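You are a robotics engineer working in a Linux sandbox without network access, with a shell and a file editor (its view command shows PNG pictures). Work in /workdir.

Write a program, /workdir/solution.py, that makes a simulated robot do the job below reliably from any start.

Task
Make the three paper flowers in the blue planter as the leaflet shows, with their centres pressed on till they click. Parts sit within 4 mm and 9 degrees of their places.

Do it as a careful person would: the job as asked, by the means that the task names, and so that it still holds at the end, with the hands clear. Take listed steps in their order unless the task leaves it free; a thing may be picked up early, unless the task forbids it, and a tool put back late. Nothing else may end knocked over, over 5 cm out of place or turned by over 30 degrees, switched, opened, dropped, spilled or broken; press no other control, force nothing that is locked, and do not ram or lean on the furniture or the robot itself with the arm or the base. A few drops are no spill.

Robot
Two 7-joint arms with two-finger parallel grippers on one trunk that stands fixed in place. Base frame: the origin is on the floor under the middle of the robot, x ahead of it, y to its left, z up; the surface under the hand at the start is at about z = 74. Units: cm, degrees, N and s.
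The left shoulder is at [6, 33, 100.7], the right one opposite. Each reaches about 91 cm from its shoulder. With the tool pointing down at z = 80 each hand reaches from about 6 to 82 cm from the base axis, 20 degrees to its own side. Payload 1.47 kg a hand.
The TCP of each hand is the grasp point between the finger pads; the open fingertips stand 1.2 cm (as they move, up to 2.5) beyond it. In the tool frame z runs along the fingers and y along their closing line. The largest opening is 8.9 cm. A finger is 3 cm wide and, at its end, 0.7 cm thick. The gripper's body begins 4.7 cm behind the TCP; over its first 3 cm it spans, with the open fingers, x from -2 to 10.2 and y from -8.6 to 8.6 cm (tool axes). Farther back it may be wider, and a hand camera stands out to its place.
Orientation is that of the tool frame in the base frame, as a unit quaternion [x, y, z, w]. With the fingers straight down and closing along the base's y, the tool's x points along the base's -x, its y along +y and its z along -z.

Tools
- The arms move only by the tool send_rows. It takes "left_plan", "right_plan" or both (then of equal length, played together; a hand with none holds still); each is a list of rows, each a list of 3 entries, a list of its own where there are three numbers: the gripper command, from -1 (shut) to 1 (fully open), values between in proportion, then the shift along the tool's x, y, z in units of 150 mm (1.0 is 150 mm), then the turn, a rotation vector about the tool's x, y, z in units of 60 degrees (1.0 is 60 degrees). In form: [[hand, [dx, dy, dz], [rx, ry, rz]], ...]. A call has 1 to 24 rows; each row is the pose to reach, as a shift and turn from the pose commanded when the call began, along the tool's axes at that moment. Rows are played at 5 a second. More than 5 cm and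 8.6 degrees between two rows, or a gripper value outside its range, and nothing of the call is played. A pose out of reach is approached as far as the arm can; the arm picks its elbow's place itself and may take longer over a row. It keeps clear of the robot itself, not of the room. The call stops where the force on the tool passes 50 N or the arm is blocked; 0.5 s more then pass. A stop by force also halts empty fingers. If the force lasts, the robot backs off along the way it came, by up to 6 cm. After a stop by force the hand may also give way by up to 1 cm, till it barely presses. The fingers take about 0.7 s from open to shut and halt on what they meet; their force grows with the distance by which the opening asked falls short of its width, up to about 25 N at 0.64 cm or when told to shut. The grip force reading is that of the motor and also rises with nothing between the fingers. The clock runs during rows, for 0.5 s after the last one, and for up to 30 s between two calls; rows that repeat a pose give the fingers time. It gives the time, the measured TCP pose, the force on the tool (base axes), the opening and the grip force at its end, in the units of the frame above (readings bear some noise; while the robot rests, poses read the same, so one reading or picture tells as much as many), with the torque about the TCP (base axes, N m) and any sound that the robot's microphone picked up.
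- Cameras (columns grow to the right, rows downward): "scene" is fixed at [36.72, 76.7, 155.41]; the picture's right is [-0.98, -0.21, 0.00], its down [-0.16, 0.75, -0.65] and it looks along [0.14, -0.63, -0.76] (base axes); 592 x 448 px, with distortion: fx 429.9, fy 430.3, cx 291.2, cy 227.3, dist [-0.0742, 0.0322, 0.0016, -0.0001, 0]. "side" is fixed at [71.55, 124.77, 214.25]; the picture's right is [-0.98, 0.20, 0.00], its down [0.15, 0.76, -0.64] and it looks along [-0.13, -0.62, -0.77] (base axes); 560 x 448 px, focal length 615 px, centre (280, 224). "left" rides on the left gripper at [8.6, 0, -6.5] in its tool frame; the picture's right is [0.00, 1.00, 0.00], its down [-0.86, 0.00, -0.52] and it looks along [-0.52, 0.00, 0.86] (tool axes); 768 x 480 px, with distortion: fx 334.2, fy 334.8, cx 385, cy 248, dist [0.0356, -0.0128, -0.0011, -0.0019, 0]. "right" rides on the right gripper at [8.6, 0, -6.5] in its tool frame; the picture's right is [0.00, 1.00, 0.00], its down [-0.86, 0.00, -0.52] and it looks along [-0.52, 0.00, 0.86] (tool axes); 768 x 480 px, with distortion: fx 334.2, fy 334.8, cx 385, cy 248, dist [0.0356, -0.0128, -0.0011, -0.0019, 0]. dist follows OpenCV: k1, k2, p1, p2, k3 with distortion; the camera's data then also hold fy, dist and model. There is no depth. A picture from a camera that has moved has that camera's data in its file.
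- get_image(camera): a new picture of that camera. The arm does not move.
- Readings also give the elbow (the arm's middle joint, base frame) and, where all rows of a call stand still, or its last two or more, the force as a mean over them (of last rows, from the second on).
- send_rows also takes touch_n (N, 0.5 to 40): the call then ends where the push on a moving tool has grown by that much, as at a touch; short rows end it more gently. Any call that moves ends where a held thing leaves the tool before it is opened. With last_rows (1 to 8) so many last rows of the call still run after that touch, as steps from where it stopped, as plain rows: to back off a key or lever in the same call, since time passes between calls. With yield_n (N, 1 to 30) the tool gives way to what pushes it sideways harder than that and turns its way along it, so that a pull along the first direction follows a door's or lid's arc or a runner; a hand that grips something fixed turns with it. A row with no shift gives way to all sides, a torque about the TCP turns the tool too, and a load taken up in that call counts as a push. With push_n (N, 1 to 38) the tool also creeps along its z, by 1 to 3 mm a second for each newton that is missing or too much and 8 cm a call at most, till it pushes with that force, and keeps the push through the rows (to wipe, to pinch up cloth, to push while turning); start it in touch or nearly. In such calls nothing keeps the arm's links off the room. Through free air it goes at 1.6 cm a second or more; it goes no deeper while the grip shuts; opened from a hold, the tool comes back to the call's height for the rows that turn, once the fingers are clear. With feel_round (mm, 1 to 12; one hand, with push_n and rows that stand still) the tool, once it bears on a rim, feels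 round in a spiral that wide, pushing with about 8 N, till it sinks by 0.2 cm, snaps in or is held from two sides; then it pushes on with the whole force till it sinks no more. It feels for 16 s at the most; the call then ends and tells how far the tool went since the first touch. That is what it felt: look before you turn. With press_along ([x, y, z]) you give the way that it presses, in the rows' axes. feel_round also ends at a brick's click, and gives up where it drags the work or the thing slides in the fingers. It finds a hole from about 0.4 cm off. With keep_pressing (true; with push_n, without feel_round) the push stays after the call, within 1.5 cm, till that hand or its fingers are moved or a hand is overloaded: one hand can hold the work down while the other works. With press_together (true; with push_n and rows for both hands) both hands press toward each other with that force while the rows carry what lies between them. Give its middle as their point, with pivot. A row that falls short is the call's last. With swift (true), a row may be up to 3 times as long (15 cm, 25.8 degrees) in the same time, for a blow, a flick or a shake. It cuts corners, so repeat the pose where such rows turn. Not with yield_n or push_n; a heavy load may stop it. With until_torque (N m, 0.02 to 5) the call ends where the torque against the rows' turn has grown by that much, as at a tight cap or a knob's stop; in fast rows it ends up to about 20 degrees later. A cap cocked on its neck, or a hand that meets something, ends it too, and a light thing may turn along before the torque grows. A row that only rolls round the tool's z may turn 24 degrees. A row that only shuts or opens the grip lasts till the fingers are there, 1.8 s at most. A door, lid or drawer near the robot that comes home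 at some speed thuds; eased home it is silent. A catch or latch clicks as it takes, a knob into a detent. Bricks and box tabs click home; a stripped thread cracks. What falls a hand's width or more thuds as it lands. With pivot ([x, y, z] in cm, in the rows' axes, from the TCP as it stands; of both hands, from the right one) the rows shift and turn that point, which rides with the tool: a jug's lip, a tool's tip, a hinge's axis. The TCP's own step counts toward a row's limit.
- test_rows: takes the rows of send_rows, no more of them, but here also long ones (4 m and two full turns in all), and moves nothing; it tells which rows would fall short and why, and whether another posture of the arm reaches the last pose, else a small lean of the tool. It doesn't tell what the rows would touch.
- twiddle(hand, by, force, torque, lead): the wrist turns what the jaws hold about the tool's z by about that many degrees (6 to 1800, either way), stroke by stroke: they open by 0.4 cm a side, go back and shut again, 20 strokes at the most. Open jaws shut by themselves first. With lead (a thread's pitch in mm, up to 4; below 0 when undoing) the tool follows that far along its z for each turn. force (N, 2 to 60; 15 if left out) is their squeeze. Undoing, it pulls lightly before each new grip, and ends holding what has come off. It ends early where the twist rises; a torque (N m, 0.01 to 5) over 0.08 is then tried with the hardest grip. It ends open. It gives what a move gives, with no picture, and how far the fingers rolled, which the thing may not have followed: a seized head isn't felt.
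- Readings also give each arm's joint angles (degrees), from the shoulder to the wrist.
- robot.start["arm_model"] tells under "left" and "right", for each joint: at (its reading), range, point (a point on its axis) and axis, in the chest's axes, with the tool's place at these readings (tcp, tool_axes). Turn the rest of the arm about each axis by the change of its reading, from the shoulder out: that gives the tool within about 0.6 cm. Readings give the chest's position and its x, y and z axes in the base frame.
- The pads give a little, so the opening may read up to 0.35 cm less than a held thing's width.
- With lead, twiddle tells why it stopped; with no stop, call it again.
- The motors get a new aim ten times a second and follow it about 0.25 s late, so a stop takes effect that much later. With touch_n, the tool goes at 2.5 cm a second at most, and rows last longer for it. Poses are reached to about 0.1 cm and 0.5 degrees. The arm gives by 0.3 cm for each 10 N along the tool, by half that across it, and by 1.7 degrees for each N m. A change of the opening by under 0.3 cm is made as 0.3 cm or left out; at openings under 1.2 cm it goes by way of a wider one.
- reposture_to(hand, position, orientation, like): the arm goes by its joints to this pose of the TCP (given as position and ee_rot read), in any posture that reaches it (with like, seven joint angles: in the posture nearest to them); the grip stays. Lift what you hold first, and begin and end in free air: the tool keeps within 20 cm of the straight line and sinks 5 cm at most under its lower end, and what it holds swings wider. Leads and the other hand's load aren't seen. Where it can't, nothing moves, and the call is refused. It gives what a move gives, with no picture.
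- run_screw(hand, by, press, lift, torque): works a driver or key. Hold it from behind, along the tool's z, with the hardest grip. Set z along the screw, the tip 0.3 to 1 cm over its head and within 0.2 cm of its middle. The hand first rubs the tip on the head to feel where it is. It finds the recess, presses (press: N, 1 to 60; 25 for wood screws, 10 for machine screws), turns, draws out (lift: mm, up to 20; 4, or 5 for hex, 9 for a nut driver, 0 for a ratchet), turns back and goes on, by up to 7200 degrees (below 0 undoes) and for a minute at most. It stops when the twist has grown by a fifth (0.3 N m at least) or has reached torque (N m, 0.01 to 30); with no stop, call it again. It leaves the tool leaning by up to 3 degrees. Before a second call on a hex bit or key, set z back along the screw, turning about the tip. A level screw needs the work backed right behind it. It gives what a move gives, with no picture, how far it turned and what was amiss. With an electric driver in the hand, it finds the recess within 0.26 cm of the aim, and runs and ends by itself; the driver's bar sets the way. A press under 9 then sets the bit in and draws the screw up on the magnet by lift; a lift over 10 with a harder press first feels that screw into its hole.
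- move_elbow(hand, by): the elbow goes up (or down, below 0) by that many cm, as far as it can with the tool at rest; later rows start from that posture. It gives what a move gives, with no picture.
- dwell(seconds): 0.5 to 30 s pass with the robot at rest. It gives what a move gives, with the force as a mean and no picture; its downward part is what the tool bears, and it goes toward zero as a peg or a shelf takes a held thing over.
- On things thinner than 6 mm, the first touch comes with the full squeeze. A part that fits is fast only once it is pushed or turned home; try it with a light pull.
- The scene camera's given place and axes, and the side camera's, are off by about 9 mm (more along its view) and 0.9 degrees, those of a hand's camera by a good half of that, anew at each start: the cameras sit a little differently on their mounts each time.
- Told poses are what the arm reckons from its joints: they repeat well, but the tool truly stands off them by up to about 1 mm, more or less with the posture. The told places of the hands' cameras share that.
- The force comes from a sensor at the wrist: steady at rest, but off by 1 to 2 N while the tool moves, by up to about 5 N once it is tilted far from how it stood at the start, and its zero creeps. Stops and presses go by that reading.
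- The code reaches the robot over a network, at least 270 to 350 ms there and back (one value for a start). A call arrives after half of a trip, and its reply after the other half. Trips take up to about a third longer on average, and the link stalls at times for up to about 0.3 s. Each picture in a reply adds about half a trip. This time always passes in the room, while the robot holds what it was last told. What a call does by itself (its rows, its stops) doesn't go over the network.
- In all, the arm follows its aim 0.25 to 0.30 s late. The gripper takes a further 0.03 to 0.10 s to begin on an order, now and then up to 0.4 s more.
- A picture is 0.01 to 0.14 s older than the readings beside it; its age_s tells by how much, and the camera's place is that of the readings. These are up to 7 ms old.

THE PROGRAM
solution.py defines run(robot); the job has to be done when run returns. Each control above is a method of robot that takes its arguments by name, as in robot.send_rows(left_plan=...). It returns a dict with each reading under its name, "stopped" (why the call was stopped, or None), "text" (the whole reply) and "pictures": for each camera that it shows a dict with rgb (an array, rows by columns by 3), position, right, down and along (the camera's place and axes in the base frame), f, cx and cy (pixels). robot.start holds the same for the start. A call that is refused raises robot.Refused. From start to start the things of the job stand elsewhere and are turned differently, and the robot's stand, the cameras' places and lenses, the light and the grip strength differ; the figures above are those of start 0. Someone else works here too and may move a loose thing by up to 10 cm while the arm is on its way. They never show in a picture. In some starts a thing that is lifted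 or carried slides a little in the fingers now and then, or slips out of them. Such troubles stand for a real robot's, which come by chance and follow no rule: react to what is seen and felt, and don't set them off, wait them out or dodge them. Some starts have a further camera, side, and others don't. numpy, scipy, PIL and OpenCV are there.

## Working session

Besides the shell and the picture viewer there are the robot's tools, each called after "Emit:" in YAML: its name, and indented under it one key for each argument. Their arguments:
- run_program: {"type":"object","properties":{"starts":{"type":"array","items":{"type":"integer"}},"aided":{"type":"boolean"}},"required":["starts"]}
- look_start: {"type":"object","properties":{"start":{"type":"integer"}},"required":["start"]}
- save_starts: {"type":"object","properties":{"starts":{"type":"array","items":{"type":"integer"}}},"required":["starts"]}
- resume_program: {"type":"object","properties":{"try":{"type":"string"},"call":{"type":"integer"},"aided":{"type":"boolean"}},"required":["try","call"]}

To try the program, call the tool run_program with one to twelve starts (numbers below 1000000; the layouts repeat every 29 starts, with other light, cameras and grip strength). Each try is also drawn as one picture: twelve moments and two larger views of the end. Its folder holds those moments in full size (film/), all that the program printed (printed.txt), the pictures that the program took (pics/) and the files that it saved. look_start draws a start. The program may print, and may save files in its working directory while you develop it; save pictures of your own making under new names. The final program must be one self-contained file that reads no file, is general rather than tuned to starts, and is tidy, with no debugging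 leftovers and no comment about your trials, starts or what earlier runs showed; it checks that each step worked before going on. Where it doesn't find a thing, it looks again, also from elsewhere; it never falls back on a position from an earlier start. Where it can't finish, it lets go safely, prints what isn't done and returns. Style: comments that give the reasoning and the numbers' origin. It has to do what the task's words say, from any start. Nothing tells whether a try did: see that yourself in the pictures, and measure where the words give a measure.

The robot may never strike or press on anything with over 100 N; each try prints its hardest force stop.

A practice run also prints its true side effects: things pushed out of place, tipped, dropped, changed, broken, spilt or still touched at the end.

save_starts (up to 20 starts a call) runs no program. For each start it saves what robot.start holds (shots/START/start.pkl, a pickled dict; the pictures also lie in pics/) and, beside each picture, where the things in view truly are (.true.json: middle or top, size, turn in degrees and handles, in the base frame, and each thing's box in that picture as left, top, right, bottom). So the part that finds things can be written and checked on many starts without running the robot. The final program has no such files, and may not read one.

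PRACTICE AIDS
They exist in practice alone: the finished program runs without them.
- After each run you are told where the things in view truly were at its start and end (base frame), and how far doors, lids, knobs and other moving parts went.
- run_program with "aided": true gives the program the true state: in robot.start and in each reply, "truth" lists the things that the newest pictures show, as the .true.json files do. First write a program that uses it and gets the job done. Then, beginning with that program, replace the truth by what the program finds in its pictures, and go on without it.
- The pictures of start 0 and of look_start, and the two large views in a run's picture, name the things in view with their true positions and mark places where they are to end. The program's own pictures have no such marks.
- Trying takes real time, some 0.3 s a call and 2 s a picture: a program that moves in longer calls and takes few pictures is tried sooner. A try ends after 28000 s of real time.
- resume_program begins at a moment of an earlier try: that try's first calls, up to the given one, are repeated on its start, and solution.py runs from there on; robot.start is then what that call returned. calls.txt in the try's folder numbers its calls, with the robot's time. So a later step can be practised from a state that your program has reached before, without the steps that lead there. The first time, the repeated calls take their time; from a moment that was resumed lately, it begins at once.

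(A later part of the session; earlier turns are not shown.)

Emit:
run_program:
  starts: [106,107,108,109,110,111,112,113,114,115]
  aided: true

```text
start 106: the program ran to its end; ended at 2879 s after 1523 calls; force stops 0; side effects: flowers centre1 is still touched; picture: runs/068_start106/film.png
truly, at the start (base frame, cm): flower planter middle [54.1, 9.0, 76.3], turned -103.0 degrees; short stem middle [49.9, 28.5, 81.6], turned 90.0 degrees; leaf pair middle [50.5, -28.5, 75.5], turned -180.0 degrees; large petal ring middle [37.3, 31.5, 74.7], turned 37.0 degrees; small petal ring middle [63.8, -22.2, 75.4], turned -75.0 degrees; tall stem middle [71.1, 28.5, 83.6], turned 90.0 degrees; leaf pair middle [35.9, -33.5, 74.7], turned 111.0 degrees; large petal ring middle [71.1, 39.5, 75.5], turned 90.0 degrees; small petal ring middle [46.3, -22.1, 75.4], turned -7.0 degrees; short stem middle [60.5, 28.5, 81.6], turned 90.0 degrees; leaf pair middle [57.8, -36.6, 74.7], turned -158.0 degrees; large petal ring middle [54.6, 40.9, 75.5], turned -79.0 degrees; small petal ring middle [70.5, -20.5, 75.4], turned 90.0 degrees; flower centre middle [59.0, -6.3, 74.8], turned -61.0 degrees; flower centre middle [47.7, -12.2, 75.6], turned 43.0 degrees; flower centre middle [71.2, 17.7, 74.8], turned -142.0 degrees
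truly, at the end (base frame, cm): flower planter middle [54.1, 9.0, 76.3], turned -103.0 degrees; short stem middle [52.1, 0.4, 82.0], turned 87.0 degrees; leaf pair middle [56.0, 17.5, 81.2], turned 113.0 degrees; large petal ring middle [52.1, 0.3, 86.4], turned 122.0 degrees; small petal ring middle [52.1, 0.3, 87.5], turned -43.0 degrees; tall stem middle [54.0, 8.9, 84.0], turned 87.0 degrees; leaf pair middle [52.1, 0.4, 81.2], turned -66.0 degrees; large petal ring middle [54.1, 9.0, 90.4], turned 77.0 degrees; small petal ring middle [54.1, 9.0, 91.5], turned 17.0 degrees; short stem middle [56.0, 17.6, 82.0], turned 127.0 degrees; leaf pair middle [54.1, 8.9, 81.2], turned -68.0 degrees; large petal ring middle [56.0, 17.5, 86.4], turned -147.0 degrees; small petal ring middle [56.0, 17.6, 87.5], turned 137.0 degrees; flower centre middle [52.1, 0.3, 89.0], turned -73.0 degrees; flower centre middle [11.5, 24.3, 74.8], turned -150.0 degrees; flower centre middle [56.0, 17.6, 89.0], turned -179.0 degrees
 (left hand): the h
The yellow centre slipped from the fingers.
Trying again: no yellow centre is in sight.
Trying again: no yellow centre is in sight.
Trying again: no yellow centre is in sight.
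Trying again: no yellow centre is in sight.
Trying again: no yellow centre is in sight.
Trying again: no yellow centre is in sight.
Trying again: no yellow centre is in sight.
cut short
calls 1521 cpu 379

start 107: the program ran to its end; ended at 1571 s after 794 calls; force stops 0; side effects: none; picture: runs/068_start107/film.png
truly, at the start (base frame, cm): flower planter middle [62.9, 4.0, 76.3], turned -95.0 degrees; short stem middle [59.9, 23.5, 81.6], turned 90.0 degrees; leaf pair middle [60.3, -38.1, 74.9], turned 170.0 degrees; large petal ring middle [55.7, 34.1, 75.5], turned 138.0 degrees; small petal ring middle [72.8, -22.6, 75.4], turned -149.0 degrees; tall stem middle [81.1, 23.5, 83.6], turned 90.0 degrees; leaf pair middle [49.7, -41.3, 74.7], turned 81.0 degrees; large petal ring middle [81.1, 34.5, 75.5], turned 90.0 degrees; small petal ring middle [46.6, -21.5, 74.6], turned -76.0 degrees; short stem middle [70.5, 23.5, 81.6], turned 90.0 degrees; leaf pair middle [76.4, -42.4, 74.7], turned 129.0 degrees; large petal ring middle [70.5, 34.5, 75.5], turned 90.0 degrees; small petal ring middle [84.4, -22.3, 75.4], turned 9.0 degrees; flower centre middle [71.1, -5.4, 74.8], turned -133.0 degrees; flower centre middle [68.6, -15.9, 75.6], turned -167.0 degrees; flower centre middle [72.3, 13.5, 74.8], turned -70.0 degrees
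truly, at the end (base frame, cm): flower planter middle [62.9, 4.0, 76.3], turned -95.0 degrees; short stem middle [62.2, -4.8, 82.0], turned 55.0 degrees; leaf pair middle [63.7, 12.7, 81.2], turned -60.0 degrees; large petal ring middle [62.1, -4.8, 86.4], turned 84.0 degrees; small petal ring middle [62.2, -4.8, 87.5], turned -95.0 degrees; tall stem middle [62.9, 4.0, 84.0], turned 76.0 degrees; leaf pair middle [62.1, -4.8, 81.2], turned -60.0 degrees; large petal ring middle [62.9, 4.0, 90.4], turned 40.0 degrees; small petal ring middle [62.9, 3.9, 91.5], turned -34.0 degrees; short stem middle [63.7, 12.8, 82.0], turned 116.0 degrees; leaf pair middle [63.0, 4.0, 81.2], turned 121.0 degrees; large petal ring middle [63.7, 12.7, 86.4], turned 85.0 degrees; small petal ring middle [63.7, 12.7, 87.5], turned -36.0 degrees; flower centre middle [63.7, 12.8, 88.9], turned 92.0 degrees; flower centre middle [62.2, -4.8, 88.9], turned -124.0 degrees; flower centre middle [62.9, 4.0, 92.9], turned -10.0 degrees
Trying again: the green leaf pair is no longer where it was.
Trying again: the green leaf pair is no longer where it was.
Adjusting pink large ring [-0.03  0.07  6.06]
Done: the three flowers are made.
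calls 791 cpu 167

start 108: the program ran to its end; ended at 1435 s after 737 calls; force stops 0; side effects: none; picture: runs/068_start108/film.png
truly, at the start (base frame, cm): flower planter middle [55.9, 9.1, 76.3], turned -100.0 degrees; short stem middle [49.9, 28.5, 81.6], turned 90.0 degrees; leaf pair middle [55.2, -28.5, 75.5], turned -152.0 degrees; large petal ring middle [35.1, 38.3, 74.7], turned -66.0 degrees; small petal ring middle [62.7, -17.5, 75.4], turned 176.0 degrees; tall stem middle [71.1, 28.5, 83.6], turned 90.0 degrees; leaf pair middle [56.6, -43.5, 74.7], turned 133.0 degrees; large petal ring middle [69.7, 36.4, 75.5], turned -179.0 degrees; small petal ring middle [39.2, -15.6, 74.6], turned 156.0 degrees; short stem middle [60.5, 28.5, 81.6], turned 90.0 degrees; leaf pair middle [71.7, -37.2, 74.7], turned 23.0 degrees; large petal ring middle [60.5, 39.5, 75.5], turned 90.0 degrees; small petal ring middle [74.9, -22.4, 75.4], turned -62.0 degrees; flower centre middle [56.5, -8.7, 75.6], turned -106.0 degrees; flower centre middle [54.8, -13.0, 75.6], turned -100.0 degrees; flower centre middle [67.5, -10.2, 75.6], turned -100.0 degrees
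truly, at the end (base frame, cm): flower planter middle [55.9, 9.1, 76.3], turned -100.0 degrees; short stem middle [54.4, 0.4, 82.0], turned 49.0 degrees; leaf pair middle [54.4, 0.4, 81.2], turned -65.0 degrees; large petal ring middle [54.4, 0.4, 86.4], turned 170.0 degrees; small petal ring middle [54.3, 0.4, 87.5], turned -160.0 degrees; tall stem middle [56.0, 9.0, 84.0], turned 107.0 degrees; leaf pair middle [57.5, 17.7, 81.2], turned -66.0 degrees; large petal ring middle [56.0, 9.1, 90.4], turned 170.0 degrees; small petal ring middle [56.0, 9.1, 91.5], turned 140.0 degrees; short stem middle [57.5, 17.7, 82.0], turned 126.0 degrees; leaf pair middle [55.9, 9.1, 81.2], turned 112.0 degrees; large petal ring middle [57.5, 17.7, 86.4], turned 35.0 degrees; small petal ring middle [57.5, 17.7, 87.5], turned 18.0 degrees; flower centre middle [57.5, 17.7, 88.9], turned 116.0 degrees; flower centre middle [54.4, 0.4, 88.9], turned -96.0 degrees; flower centre middle [56.0, 9.0, 92.9], turned -97.0 degrees
Adjusting green leaf pair [-0.08  0.09  9.79]
Done: the three flowers are made.
calls 736 cpu 135

start 109: the program ran to its end; ended at 1570 s after 768 calls; force stops 0; side effects: none; picture: runs/068_start109/film.png
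truly, at the start (base frame, cm): flower planter middle [49.8, -0.1, 76.3], turned -83.0 degrees; short stem middle [49.9, 18.5, 81.6], turned 90.0 degrees; leaf pair middle [60.5, -38.5, 75.5], turned 172.0 degrees; large petal ring middle [41.3, 19.9, 74.7], turned 147.0 degrees; small petal ring middle [60.5, -30.5, 75.4], turned 90.0 degrees; tall stem middle [71.1, 18.5, 83.6], turned 90.0 degrees; leaf pair middle [86.9, -29.5, 74.7], turned 144.0 degrees; large petal ring middle [71.1, 29.5, 75.5], turned 90.0 degrees; small petal ring middle [36.5, -25.3, 74.6], turned 44.0 degrees; short stem middle [60.5, 18.5, 81.6], turned 90.0 degrees; leaf pair middle [81.3, -38.4, 74.7], turned 23.0 degrees; large petal ring middle [61.0, 26.0, 75.5], turned 20.0 degrees; small petal ring middle [69.7, -28.2, 75.4], turned 80.0 degrees; flower centre middle [60.3, -5.9, 74.8], turned 60.0 degrees; flower centre middle [45.8, -22.4, 75.6], turned 48.0 degrees; flower centre middle [65.6, -2.4, 74.8], turned 157.0 degrees
truly, at the end (base frame, cm): flower planter middle [49.8, -0.1, 76.3], turned -83.0 degrees; short stem middle [48.7, 8.6, 82.0], turned 110.0 degrees; leaf pair middle [48.7, 8.6, 81.2], turned 131.0 degrees; large petal ring middle [48.7, 8.5, 86.4], turned 50.0 degrees; small petal ring middle [48.7, 8.6, 87.5], turned 158.0 degrees; tall stem middle [49.8, -0.1, 84.0], turned 67.0 degrees; leaf pair middle [49.8, -0.1, 81.2], turned 133.0 degrees; large petal ring middle [49.9, -0.1, 90.4], turned 52.0 degrees; small petal ring middle [49.8, -0.1, 91.5], turned 97.0 degrees; short stem middle [50.9, -8.8, 82.0], turned 47.0 degrees; leaf pair middle [50.9, -8.9, 81.2], turned 131.0 degrees; large petal ring middle [50.9, -8.8, 86.4], turned 7.0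 degrees; small petal ring middle [50.9, -8.8, 87.5], turned 98.0 degrees; flower centre middle [50.9, -8.8, 88.9], turned 38.0 degrees; flower centre middle [48.7, 8.6, 88.9], turned 7.0 degrees; flower centre middle [49.8, -0.1, 92.9], turned -154.0 degrees
Trying again: the pink large ring is no longer where it was.
Done: the three flowers are made.
calls 768 cpu 163

start 110: the program ran to its end; ended at 1411 s after 699 calls; force stops 0; side effects: none; picture: runs/068_start110/film.png
truly, at the start (base frame, cm): flower planter middle [59.2, 14.4, 76.3], turned -97.0 degrees; short stem middle [54.9, 33.5, 81.6], turned 90.0 degrees; leaf pair middle [38.7, -21.6, 74.7], turned 101.0 degrees; large petal ring middle [46.0, 35.7, 74.7], turned 50.0 degrees; small petal ring middle [67.1, -17.4, 75.5], turned -100.0 degrees; tall stem middle [76.1, 33.5, 83.6], turned 90.0 degrees; leaf pair middle [76.3, -34.7, 74.7], turned -126.0 degrees; large petal ring middle [74.6, 40.9, 75.5], turned -6.0 degrees; small petal ring middle [45.4, -16.6, 74.6], turned 62.0 degrees; short stem middle [65.5, 33.5, 81.6], turned 90.0 degrees; leaf pair middle [62.9, -36.2, 74.7], turned 128.0 degrees; large petal ring middle [59.8, 46.6, 75.5], turned 113.0 degrees; small petal ring middle [77.8, -14.6, 75.5], turned 90.0 degrees; flower centre middle [52.1, 9.7, 74.8], turned -170.0 degrees; flower centre middle [51.2, -7.7, 75.6], turned 145.0 degrees; flower centre middle [71.5, 20.8, 74.8], turned 57.0 degrees
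truly, at the end (base frame, cm): flower planter middle [59.2, 14.4, 76.3], turned -97.0 degrees; short stem middle [58.1, 5.7, 82.0], turned 14.0 degrees; leaf pair middle [58.0, 5.7, 81.2], turned 119.0 degrees; large petal ring middle [58.2, 5.7, 86.4], turned -7.0 degrees; small petal ring middle [58.1, 5.7, 87.5], turned 23.0 degrees; tall stem middle [59.1, 14.4, 84.0], turned 72.0 degrees; leaf pair middle [59.2, 14.4, 81.2], turned -62.0 degrees; large petal ring middle [59.2, 14.4, 90.4], turned -7.0 degrees; small petal ring middle [59.2, 14.4, 91.5], turned 24.0 degrees; short stem middle [60.2, 23.1, 82.0], turned 135.0 degrees; leaf pair middle [60.2, 23.2, 81.2], turned 119.0 degrees; large petal ring middle [60.2, 23.2, 86.4], turned 129.0 degrees; small petal ring middle [60.1, 23.2, 87.5], turned 143.0 degrees; flower centre middle [60.2, 23.1, 88.9], turned 100.0 degrees; flower centre middle [58.1, 5.7, 88.9], turned 122.0 degrees; flower centre middle [59.2, 14.4, 92.9], turned 116.0 degrees
Done: the three flowers are made.
calls 698 cpu 131

start 111: the program ran to its end; ended at 1471 s after 709 calls; force stops 0; side effects: none; picture: runs/068_start111/film.png
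truly, at the start (base frame, cm): flower planter middle [52.2, -7.9, 76.3], turned -85.0 degrees; short stem middle [49.9, 13.5, 81.6], turned 90.0 degrees; leaf pair middle [37.0, -45.3, 74.7], turned 102.0 degrees; large petal ring middle [36.5, 16.0, 74.7], turned 0.0 degrees; small petal ring middle [57.7, -33.1, 75.4], turned -77.0 degrees; tall stem middle [71.1, 13.5, 83.6], turned 90.0 degrees; leaf pair middle [87.2, -39.1, 74.7], turned 143.0 degrees; large petal ring middle [71.1, 24.5, 75.5], turned 90.0 degrees; small petal ring middle [44.8, -36.5, 75.1], turned -125.0 degrees; short stem middle [60.5, 13.5, 81.6], turned 90.0 degrees; leaf pair middle [65.5, -54.2, 74.7], turned -177.0 degrees; large petal ring middle [60.5, 24.5, 75.5], turned 90.0 degrees; small petal ring middle [68.0, -39.7, 75.4], turned -10.0 degrees; flower centre middle [40.9, -25.0, 74.8], turned -145.0 degrees; flower centre middle [62.9, -17.5, 74.8], turned -142.0 degrees; flower centre middle [71.1, 1.8, 74.8], turned 136.0 degrees
truly, at the end (base frame, cm): flower planter middle [52.2, -7.9, 76.3], turned -85.0 degrees; short stem middle [51.4, 0.9, 82.0], turned 45.0 degrees; leaf pair middle [51.4, 0.8, 81.2], turned -50.0 degrees; large petal ring middle [51.5, 0.8, 86.4], turned -84.0 degrees; small petal ring middle [51.4, 0.9, 87.5], turned -143.0 degrees; tall stem middle [52.2, -7.8, 84.0], turned 63.0 degrees; leaf pair middle [52.1, -7.8, 81.2], turned 131.0 degrees; large petal ring middle [52.2, -7.9, 90.4], turned 50.0 degrees; small petal ring middle [52.2, -7.9, 91.5], turned -25.0 degrees; short stem middle [53.0, -16.6, 82.0], turned 85.0 degrees; leaf pair middle [53.0, -16.6, 81.2], turned -51.0 degrees; large petal ring middle [53.0, -16.6, 86.4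], turned 51.0 degrees; small petal ring middle [53.0, -16.6, 87.5], turned 96.0 degrees; flower centre middle [51.4, 0.9, 88.9], turned -173.0 degrees; flower centre middle [53.0, -16.6, 88.9], turned -165.0 degrees; flower centre middle [52.2, -7.8, 92.9], turned 140.0 degrees
Trying again: the fingers did not get hold of the orange small ring.
Done: the three flowers are made.
calls 707 cpu 131

start 112: the program ran to its end; ended at 1722 s after 827 calls; force stops 0; side effects: none; picture: runs/068_start112/film.png
truly, at the start (base frame, cm): flower planter middle [50.7, -1.6, 76.3], turned -75.0 degrees; short stem middle [49.9, 18.5, 81.6], turned 90.0 degrees; leaf pair middle [54.3, -43.0, 75.2], turned -91.0 degrees; large petal ring middle [37.6, 19.6, 74.7], turned 111.0 degrees; small petal ring middle [64.7, -30.4, 75.4], turned -177.0 degrees; tall stem middle [71.1, 18.5, 83.6], turned 90.0 degrees; leaf pair middle [70.6, -43.0, 75.0], turned 5.0 degrees; large petal ring middle [72.6, 26.8, 75.6], turned -173.0 degrees; small petal ring middle [47.9, -26.4, 75.4], turned 45.0 degrees; short stem middle [60.5, 18.5, 81.6], turned 90.0 degrees; leaf pair middle [46.5, -49.8, 74.7], turned -155.0 degrees; large petal ring middle [60.5, 29.5, 75.5], turned 90.0 degrees; small petal ring middle [73.0, -27.4, 75.4], turned 79.0 degrees; flower centre middle [49.8, -18.8, 75.6], turned -158.0 degrees; flower centre middle [59.8, -10.2, 74.8], turned 107.0 degrees; flower centre middle [71.5, -9.4, 74.8], turned -177.0 degrees
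truly, at the end (base frame, cm): flower planter middle [50.7, -1.6, 76.3], turned -75.0 degrees; short stem middle [48.4, 6.9, 82.0], turned 57.0 degrees; leaf pair middle [53.0, -10.0, 81.2], turned 141.0 degrees; large petal ring middle [48.3, 6.9, 86.4], turned 105.0 degrees; small petal ring middle [48.3, 7.0, 87.5], turned 105.0 degrees; tall stem middle [50.6, -1.5, 84.0], turned 56.0 degrees; leaf pair middle [50.6, -1.5, 81.2], turned 141.0 degrees; large petal ring middle [50.7, -1.5, 90.4], turned 150.0 degrees; small petal ring middle [50.6, -1.6, 91.5], turned 45.0 degrees; short stem middle [53.0, -10.1, 82.0], turned 96.0 degrees; leaf pair middle [48.4, 7.0, 81.2], turned 141.0 degrees; large petal ring middle [53.0, -10.1, 86.4], turned 18.0 degrees; small petal ring middle [53.0, -10.1, 87.5], turned 105.0 degrees; flower centre middle [53.0, -10.1, 88.9], turned -119.0 degrees; flower centre middle [48.4, 6.9, 88.9], turned 65.0 degrees; flower centre middle [50.6, -1.5, 92.9], turned -174.0 degrees
Aside yellow centre [ 59.75 -10.13  74.81]
Done: the three flowers are made.
calls 827 cpu 193

start 113: the program ran to its end; ended at 1526 s after 758 calls; force stops 0; side effects: none; picture: runs/068_start113/film.png
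truly, at the start (base frame, cm): flower planter middle [54.6, 12.5, 76.3], turned -91.0 degrees; short stem middle [49.9, 33.5, 81.6], turned 90.0 degrees; leaf pair middle [38.7, -22.8, 74.7], turned 53.0 degrees; large petal ring middle [36.0, 35.6, 74.7], turned 90.0 degrees; small petal ring middle [63.4, -16.3, 75.4], turned -9.0 degrees; tall stem middle [71.1, 33.5, 83.6], turned 90.0 degrees; leaf pair middle [61.1, -38.5, 74.7], turned 69.0 degrees; large petal ring middle [71.1, 44.5, 75.5], turned 90.0 degrees; small petal ring middle [47.2, -15.8, 75.4], turned -44.0 degrees; short stem middle [60.5, 33.5, 81.6], turned 90.0 degrees; leaf pair middle [80.6, -13.5, 74.7], turned 164.0 degrees; large petal ring middle [54.0, 40.9, 75.5], turned 163.0 degrees; small petal ring middle [70.5, -15.5, 75.4], turned 90.0 degrees; flower centre middle [40.2, -5.4, 74.8], turned 57.0 degrees; flower centre middle [61.7, 11.0, 74.8], turned 166.0 degrees; flower centre middle [65.1, 18.6, 74.8], turned -33.0 degrees
truly, at the end (base frame, cm): flower planter middle [54.6, 12.5, 76.3], turned -91.0 degrees; short stem middle [54.4, 3.6, 82.0], turned 79.0 degrees; leaf pair middle [54.5, 3.6, 81.2], turned -55.0 degrees; large petal ring middle [54.5, 3.7, 86.4], turned -1.0 degrees; small petal ring middle [54.4, 3.7, 87.5], turned 29.0 degrees; tall stem middle [54.6, 12.5, 84.0], turned 41.0 degrees; leaf pair middle [54.7, 21.3, 81.2], turned 125.0 degrees; large petal ring middle [54.6, 12.5, 90.4], turned 44.0 degrees; small petal ring middle [54.6, 12.5, 91.5], turned -91.0 degrees; short stem middle [54.8, 21.3, 82.0], turned 21.0 degrees; leaf pair middle [54.6, 12.5, 81.2], turned 126.0 degrees; large petal ring middle [54.7, 21.3, 86.4], turned 179.0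 degrees; small petal ring middle [54.7, 21.4, 87.5], turned 153.0 degrees; flower centre middle [54.8, 21.3, 88.9], turned 61.0 degrees; flower centre middle [54.4, 3.7, 88.9], turned 120.0 degrees; flower centre middle [54.6, 12.5, 92.9], turned 62.0 degrees
Aside yellow centre [61.74 11.06 74.79]
Trying again: the pink large ring is no longer where it was.
Done: the three flowers are made.
calls 757 cpu 156

start 114: the program ran to its end; ended at 1482 s after 736 calls; force stops 0; side effects: none; picture: runs/068_start114/film.png
truly, at the start (base frame, cm): flower planter middle [50.0, 1.8, 76.3], turned -87.0 degrees; short stem middle [49.9, 23.5, 81.6], turned 90.0 degrees; leaf pair middle [46.1, -34.4, 75.5], turned 135.0 degrees; large petal ring middle [37.4, 34.9, 74.7], turned -49.0 degrees; small petal ring middle [61.8, -28.4, 75.4], turned 128.0 degrees; tall stem middle [71.1, 23.5, 83.6], turned 90.0 degrees; leaf pair middle [76.7, -33.8, 75.1], turned 4.0 degrees; large petal ring middle [71.7, 31.5, 75.6], turned -177.0 degrees; small petal ring middle [38.0, -20.9, 74.6], turned -80.0 degrees; short stem middle [60.5, 23.5, 81.6], turned 90.0 degrees; leaf pair middle [54.5, -45.0, 74.7], turned 148.0 degrees; large petal ring middle [60.4, 31.6, 75.6], turned -133.0 degrees; small petal ring middle [72.7, -23.5, 75.4], turned 81.0 degrees; flower centre middle [62.4, -9.0, 74.8], turned -16.0 degrees; flower centre middle [60.5, 0.6, 74.8], turned -109.0 degrees; flower centre middle [60.6, 13.1, 74.8], turned -71.0 degrees
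truly, at the end (base frame, cm): flower planter middle [50.0, 1.8, 76.3], turned -87.0 degrees; short stem middle [49.5, 10.6, 82.0], turned 106.0 degrees; leaf pair middle [49.6, 10.6, 81.2], turned 130.0 degrees; large petal ring middle [49.6, 10.6, 86.4], turned -177.0 degrees; small petal ring middle [49.6, 10.6, 87.5], turned 154.0 degrees; tall stem middle [50.0, 1.8, 84.0], turned 44.0 degrees; leaf pair middle [50.0, 1.8, 81.2], turned -52.0 degrees; large petal ring middle [50.0, 1.8, 90.4], turned 138.0 degrees; small petal ring middle [50.1, 1.8, 91.5], turned -27.0 degrees; short stem middle [50.5, -7.0, 82.0], turned 102.0 degrees; leaf pair middle [50.5, -7.0, 81.2], turned -50.0 degrees; large petal ring middle [50.5, -7.0, 86.4], turned 93.0 degrees; small petal ring middle [50.5, -6.9, 87.5], turned 152.0 degrees; flower centre middle [50.0, 1.8, 92.9], turned -67.0 degrees; flower centre middle [49.5, 10.6, 88.9], turned -152.0 degrees; flower centre middle [50.5, -7.0, 88.9], turned -50.0 degrees
Done: the three flowers are made.
calls 735 cpu 162

start 115: the program ran to its end; ended at 1481 s after 726 calls; force stops 0; side effects: none; picture: runs/068_start115/film.png
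truly, at the start (base frame, cm): flower planter middle [53.7, 2.4, 76.3], turned -89.0 degrees; short stem middle [49.9, 23.5, 81.6], turned 90.0 degrees; leaf pair middle [84.2, -26.5, 74.7], turned -23.0 degrees; large petal ring middle [49.4, 30.6, 75.5], turned 15.0 degrees; small petal ring middle [57.2, -24.5, 75.4], turned 101.0 degrees; tall stem middle [71.1, 23.5, 83.6], turned 90.0 degrees; leaf pair middle [56.1, -46.2, 74.7], turned 162.0 degrees; large petal ring middle [72.6, 30.6, 75.5], turned 96.0 degrees; small petal ring middle [44.1, -21.4, 74.9], turned 61.0 degrees; short stem middle [60.5, 23.5, 81.6], turned 90.0 degrees; leaf pair middle [77.9, -34.5, 74.8], turned 178.0 degrees; large petal ring middle [60.5, 34.5, 75.5], turned 90.0 degrees; small petal ring middle [65.7, -29.0, 75.4], turned -97.0 degrees; flower centre middle [46.7, -3.0, 74.8], turned -179.0 degrees; flower centre middle [53.1, -15.8, 75.6], turned -88.0 degrees; flower centre middle [65.1, 5.3, 74.8], turned -30.0 degrees
truly, at the end (base frame, cm): flower planter middle [53.7, 2.4, 76.3], turned -89.0 degrees; short stem middle [53.5, 11.2, 82.0], turned 79.0 degrees; leaf pair middle [53.6, 2.4, 81.2], turned -53.0 degrees; large petal ring middle [53.5, 11.2, 86.4], turned 1.0 degrees; small petal ring middle [53.5, 11.2, 87.5], turned 31.0 degrees; tall stem middle [53.7, 2.4, 84.0], turned 63.0 degrees; leaf pair middle [53.5, 11.2, 81.2], turned 127.0 degrees; large petal ring middle [53.6, 2.4, 90.4], turned 92.0 degrees; small petal ring middle [53.6, 2.4, 91.5], turned -147.0 degrees; short stem middle [53.9, -6.4, 82.0], turned 102.0 degrees; leaf pair middle [53.8, -6.4, 81.2], turned -54.0 degrees; large petal ring middle [53.9, -6.4, 86.4], turned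 2.0 degrees; small petal ring middle [53.9, -6.4, 87.5], turned -89.0 degrees; flower centre middle [53.5, 11.2, 88.9], turned 91.0 degrees; flower centre middle [53.9, -6.4, 88.9], turned -149.0 degrees; flower centre middle [53.7, 2.4, 92.9], turned -92.0 degrees
Done: the three flowers are made.
calls 725 cpu 146
```

```bash
cd /workdir/w; ls; cat mk.sh; cat tr.sh; wc -l src/*.py; ls /workdir/runs | tail -5
```

```text
a.png
adj.py
c.py
cal1.py
calib3.py
cen.py
cen2.py
cen3.py
col.png
col1.py
col2.pkl
col2.py
col3.py
d1.py
d1.txt
d2.py
d2.txt
dead.py
dev_head.py
dev_tail.py
dv.py
e1.py
e10.py
e11.py
e2.py
e3.py
e4.py
e5.py
e6.py
e7.py
e8.py
e9.py
ed.py
lf.py
lg.sh
m0.png
m1.png
mk.sh
montage.py
noise.py
off.py
pecks.py
rect.py
rings.pkl
room_013_start0.png
room_013_start11.png
room_013_start4.png
rp.py
score.py
slips.py
src
src_bak1
src_bak10
src_bak2
src_bak3
src_bak4
src_bak5
src_bak6
src_bak7
src_bak8
src_bak9
src_cap
stems.pkl
t1.py
t2.py
t3.py
t4.py
t5.py
t6.py
t7.py
t_cap.py
t_d.py
t_d2.py
t_drop.py
t_edge.py
t_flip.py
t_fp.py
t_fp2.py
t_h.py
t_ik.py
t_more.py
t_over.py
t_pl.py
t_pl2.py
t_s.py
t_s2.py
t_s3.py
t_sh.py
t_shape.py
t_shape2.py
t_sl.py
t_x.py
td.sh
te.sh
tm.sh
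to.sh
top.png
tr.sh
truth.py
unused.py
v1.py
x1.py
x2.py
x_survey.py
xlib.py
zb.py
zb2.py
zb2.txt
zb3.py
#!/bin/bash
# mk.sh [run upto]: dev build
cd /workdir/w; cat src/*.py dev_tail.py > ../solution.py
if [ -n "$1" ]; then echo "REPLAY = ('$1', $2)" >> ../solution.py; fi
python -m py_compile ../solution.py
#!/bin/bash
# tr.sh RUN [before] [after] [max]: context of each trouble
grep -v '^$' /workdir/runs/$1*/log.txt | grep -v "allow a turn" | sed 's/green //; s/refine: //; s/  */ /g; s/ pair//; s/ ring//' | grep -B${2:-5} -A${3:-1} -m${4:-9} "^Trying\|^Adjust\|^The \|^Traceback" | cut -c1-135
   116 src/a_base.py
   137 src/b_parts.py
   295 src/c_vision.py
   164 src/d_arm.py
   170 src/e_motion.py
   422 src/f_bench.py
   270 src/g_grasp.py
   466 src/h_job.py
  2040 total
068_start111
068_start112
068_start113
068_start114
068_start115
```

```bash
cd /workdir/w; ./tr.sh 068_start106 14 6 2; ls /workdir/runs/068_start106; cat dev_tail.py | head -80
```

```text
[503] inspect: orange small errors [ 0.08 0.05 -0.31] clock 990.2 cpu 109
[503] choose: yellow centre [ 48. -12.] cost 1.7 left (150, -25) True
[508] 2v white small [52.06 0.51 86.95] y77 t0 mf 0.04 | err [-0.04 0.11 0.1 ] yaw 0 tilt 0
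[508] inspect: white small errors [ 0.1 0.12 -0.23] clock 1001.2 cpu 114
[508] find_way_in: entry [52.05 0.52 88.8 ] less hole [-0.06 0.12] axis [-0.01 0.01 1. ]
[515] 2v yellow centre [ 47.63 -12.18 74.79] y-3 t0 mf 0.00 | err [-0.07 0.02 -0.01] yaw 0 tilt 0
[515] 2v yellow centre [ 47.63 -12.18 74.78] y-3 t0 mf 0.00 | err [-0.07 0.02 -0.02] yaw 0 tilt 0
[515] make_out: True yellow centre [ 47.63 -12.18 74.78] y-3 t0 mf 0.00 | err [-0.07 0.02 -0.02] yaw 0 tilt 0
[515] choose: yellow centre [ 48. -12.] cost 1.7 left (150, -25) True
[517] 1v yellow centre [ 47.57 -12.15 74.78] y-3 t0 mf 0.00 | err [-0.14 0.04 -0.02] yaw 0 tilt 0
[521] take: gap 2.08 above plan 0.02 F [ 0.4 0.4 -0.4]
[523] 1v yellow centre [ 47.57 -12.26 77.82] y-3 t0 mf 0.00 | err [-0.04 0.04 0.02] yaw 0 tilt 0
[523] check_hold: waist [-1.03 0.05 2.15] lean -24.9 roll -0.0 gap 2.08
 [525] STOP send_rows stopped in row 3 (left hand): the held thing left the tool; the commanded pose is now the measured one
Trying again: the left arm was stopped: stopped in row 3 (left hand): the held thing left the tool; the commanded pose is now the measu
The yellow centre slipped from the fingers.
[529] 2v FAILED yellow centre [52.11 0.4 88.2 ] y77 t0 mf 1.00 | err [-6.89 6.7 14.2 ] yaw 0 tilt 0
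[529] fell_home: False
[629] choose: yellow centre [59. -6.] cost 10.1 right (255, -38) False
[634] 2v yellow centre [59.01 -6.23 74.11] y6 t0 mf 0.00 | err [0.01 0.07 0.11] yaw 0 tilt 0
[634] 2v yellow centre [59.01 -6.23 74.09] y9 t0 mf 0.00 | err [0.01 0.07 0.09] yaw 0 tilt 0
[634] make_out: True yellow centre [59.01 -6.23 74.09] y9 t0 mf 0.00 | err [0.01 0.07 0.09] yaw 0 tilt 0
calls.txt
film
film.png
log.txt
pics
printed.txt
rec.pkl
solution.py


# ---- dev only
import pickle, time, traceback, os, glob
np.set_printoptions(precision=2, suppress=True, linewidth=170)
REPLAY = None
JOINTS = lambda kw: next((np.round(r[kw.get('hand', 'left') + '_joint angles']) for n, k, r in ROBOT.log[::-1] if n != 'get_image'), '')
Arm.force = property(lambda s: np.array(s.readings[s.name + '_force'], float))
class Done(BaseException): pass
class Rec:
    """records replies"""
    def __init__(s, robot, n=0, start=None):
        s._r = robot; s.log = []; s.n = s.n0 = n; s.start = start or robot.start; s.snaps = []; s.rooms = []
        s.Refused = robot.Refused if robot else type('Refused', (Exception,), {})
    def __getattr__(s, name):
        def g(**kw):
            if s._r is None: raise Done()
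            s.n += 1
            try: r = getattr(s._r, name)(**kw)
            except s.Refused as e:
                s.n -= 1; print('   [%d] REFUSED' % s.n, name, str(e)[:200], np.round(kw.get('like', 0)), JOINTS(kw)); raise
            q = dict(r)
            if r.get('pictures'): q['pictures'] = {c: {k: v for k, v in p.items() if k != 'rgb'} for c, p in r['pictures'].items()}
            s.log.append((name, kw, q))
            odd = [l for l in r['text'].split('\n') if l and not l.startswith(('left_', 'right_', 'chest', 'clock', 'truth', 'stopped'))]
            if odd and name != 'get_image' and any('leant' in l or 'heard' in l or 'short' in l for l in odd): print('   [%d]' % s.n, name, [l[:130] for l in odd][:3])
            if r.get('stopped') and 'as much as was asked' not in r['stopped']: print('   [%d] STOP' % s.n, name, r['stopped'][:150])
            return r
        return g
    def save(s):
        pickle.dump(dict(start=s.start, log=s.log, n0=s.n0, snaps=s.snaps, rooms=s.rooms, base=REPLAY), open('rec.pkl', 'wb'))
KINDS = {k.name: k for k in (PLANTER, SOCKET, HOLE, SHORT, TALL, LEAF, LARGE, SMALL, CENTRE)}
def _td(t): return copy.deepcopy(dict(vars(t), kind=t.kind.name))
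def _dt(d):
    t = Thing(KINDS[d['kind']], d['colour'], d['pose']); vars(t).update(copy.deepcopy(d), kind=t.kind, pose=rigid(d['pose'])); return t
def snap(b, what, thing=None, views=(), **more):
    ix = lambda t: next((i for i, u in enumerate(b.things) if u is t), None)
    if not ROBOT.rooms or ROBOT.rooms[-1] is not b.room: ROBOT.rooms.append(b.room)
    ROBOT.snaps.append(dict(what=what, n=ROBOT.n, things=[_td(t) for t in b.things], planter=_td(b.planter), room=len(ROBOT.rooms) - 1, slips=b.slips,
        readings={k: v for k, v in b.arms[0].readings.items() if k not in ('pictures', 'arm_model')},
        arms=[copy.deepcopy(dict({k: v for k, v in vars(a).items() if k not in ('robot', 'readings', 'view', 'load')}, load=ix(a.load))) for a in b.arms],
        thing=None if thing is None else ix(thing) if ix(thing) is not None else _td(thing),
        views=[(getattr(v, 'n', 0), v.arm.name, v.gap, ix(v.load), v.hold) for v in views], more=copy.deepcopy(more)))
def restore(R, S, robot):
    b = Job(robot); b.things = [_dt(d) for d in S['things']]; b.room = R['rooms'][S['room']]; b.slips = S.get('slips', 0); b.surveyed = True
    b.planter = b.things[0] if b.things else _dt(S['planter']); b.arms[0].readings.update(S['readings'])
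    for a, d in zip(b.arms, S['arms']):
        lim = a.limits; vars(a).update(d); a.limits = lim; a.hold = a.hold if a.hold is None else rigid(a.hold); a.grasped = a.hold if a.grasped is None else a.grasped; a.load = None if d['load'] is None else b.things[d['load']]
    A = {a.name: a for a in b.arms}; views = []
    for n, name, gap, load, hold in S['views']:
        v = View(rgb(R['log'][n - R['n0'] - 1][2]['pictures'][name]) if n else R['start']['pictures'][name], A[name]); v.n = n
        v.gap, v.load, v.hold = gap, None if load is None else b.things[load], hold; views.append(v)
    t = S['thing']
    return b, None if t is None else b.things[t] if isinstance(t, int) else _dt(t), views
_vinit = View.__init__
def _vi(self, *a):
    _vinit(self, *a); self.n = ROBOT.n
View.__init__ = _vi
def before(cls, name, pre):
    f = getattr(cls, name)
    def g(self, *a, **k):
        pre(self, *a, **k); return f(self, *a, **k)
    setattr(cls, name, g)
before(Bench, 'refine', lambda b, t, views, spread, joint=None: snap(b, 'refine', t, views, spread=spread, joint=joint))
before(Bench, 'find_parts', lambda b, views: snap(b, 'find_parts', None, views))
before(Bench, 'map_room', lambda b, views: snap(b, 'map_room', None, views))
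before(Bench, 'calibrate', lambda b, arm, views: snap(b, 'calibrate', None, views, arm=arm.name))
before(Job, 'add', lambda b, *a: snap(b, 'add'))
before(Job, 'press', lambda b, *a: snap(b, 'add'))
before(Job, 'fetch', lambda b, t, along, g: snap(b, 'fetch', t, along=along))
before(Job, 'mount', lambda b, arm, along, k: snap(b, 'mount', arm.load, along=along))
def load_rec(d):
    d = glob.glob(f'/workdir/runs/{d}')[0]; R = pickle.load(open(d + '/rec.pkl', 'rb'))
    files = [f for f in sorted(glob.glob(d + '/pics/*.png'), key=lambda f: int(os.path.basename(f).split('_')[0])) if not os.path.basename(f).startswith('000_')]
    k = len(files) - sum(len(r.get('pictures') or {}) for _, _, r in R['log'])
    for name, kw, r in R['log']:
        if isinstance(r, dict) and r.get('pictures'):
            for c, p in r['pictures'].items():
                if 'file' not in p: p['file'] = files[k]; assert c in files[k]; k += 1
    return R
```

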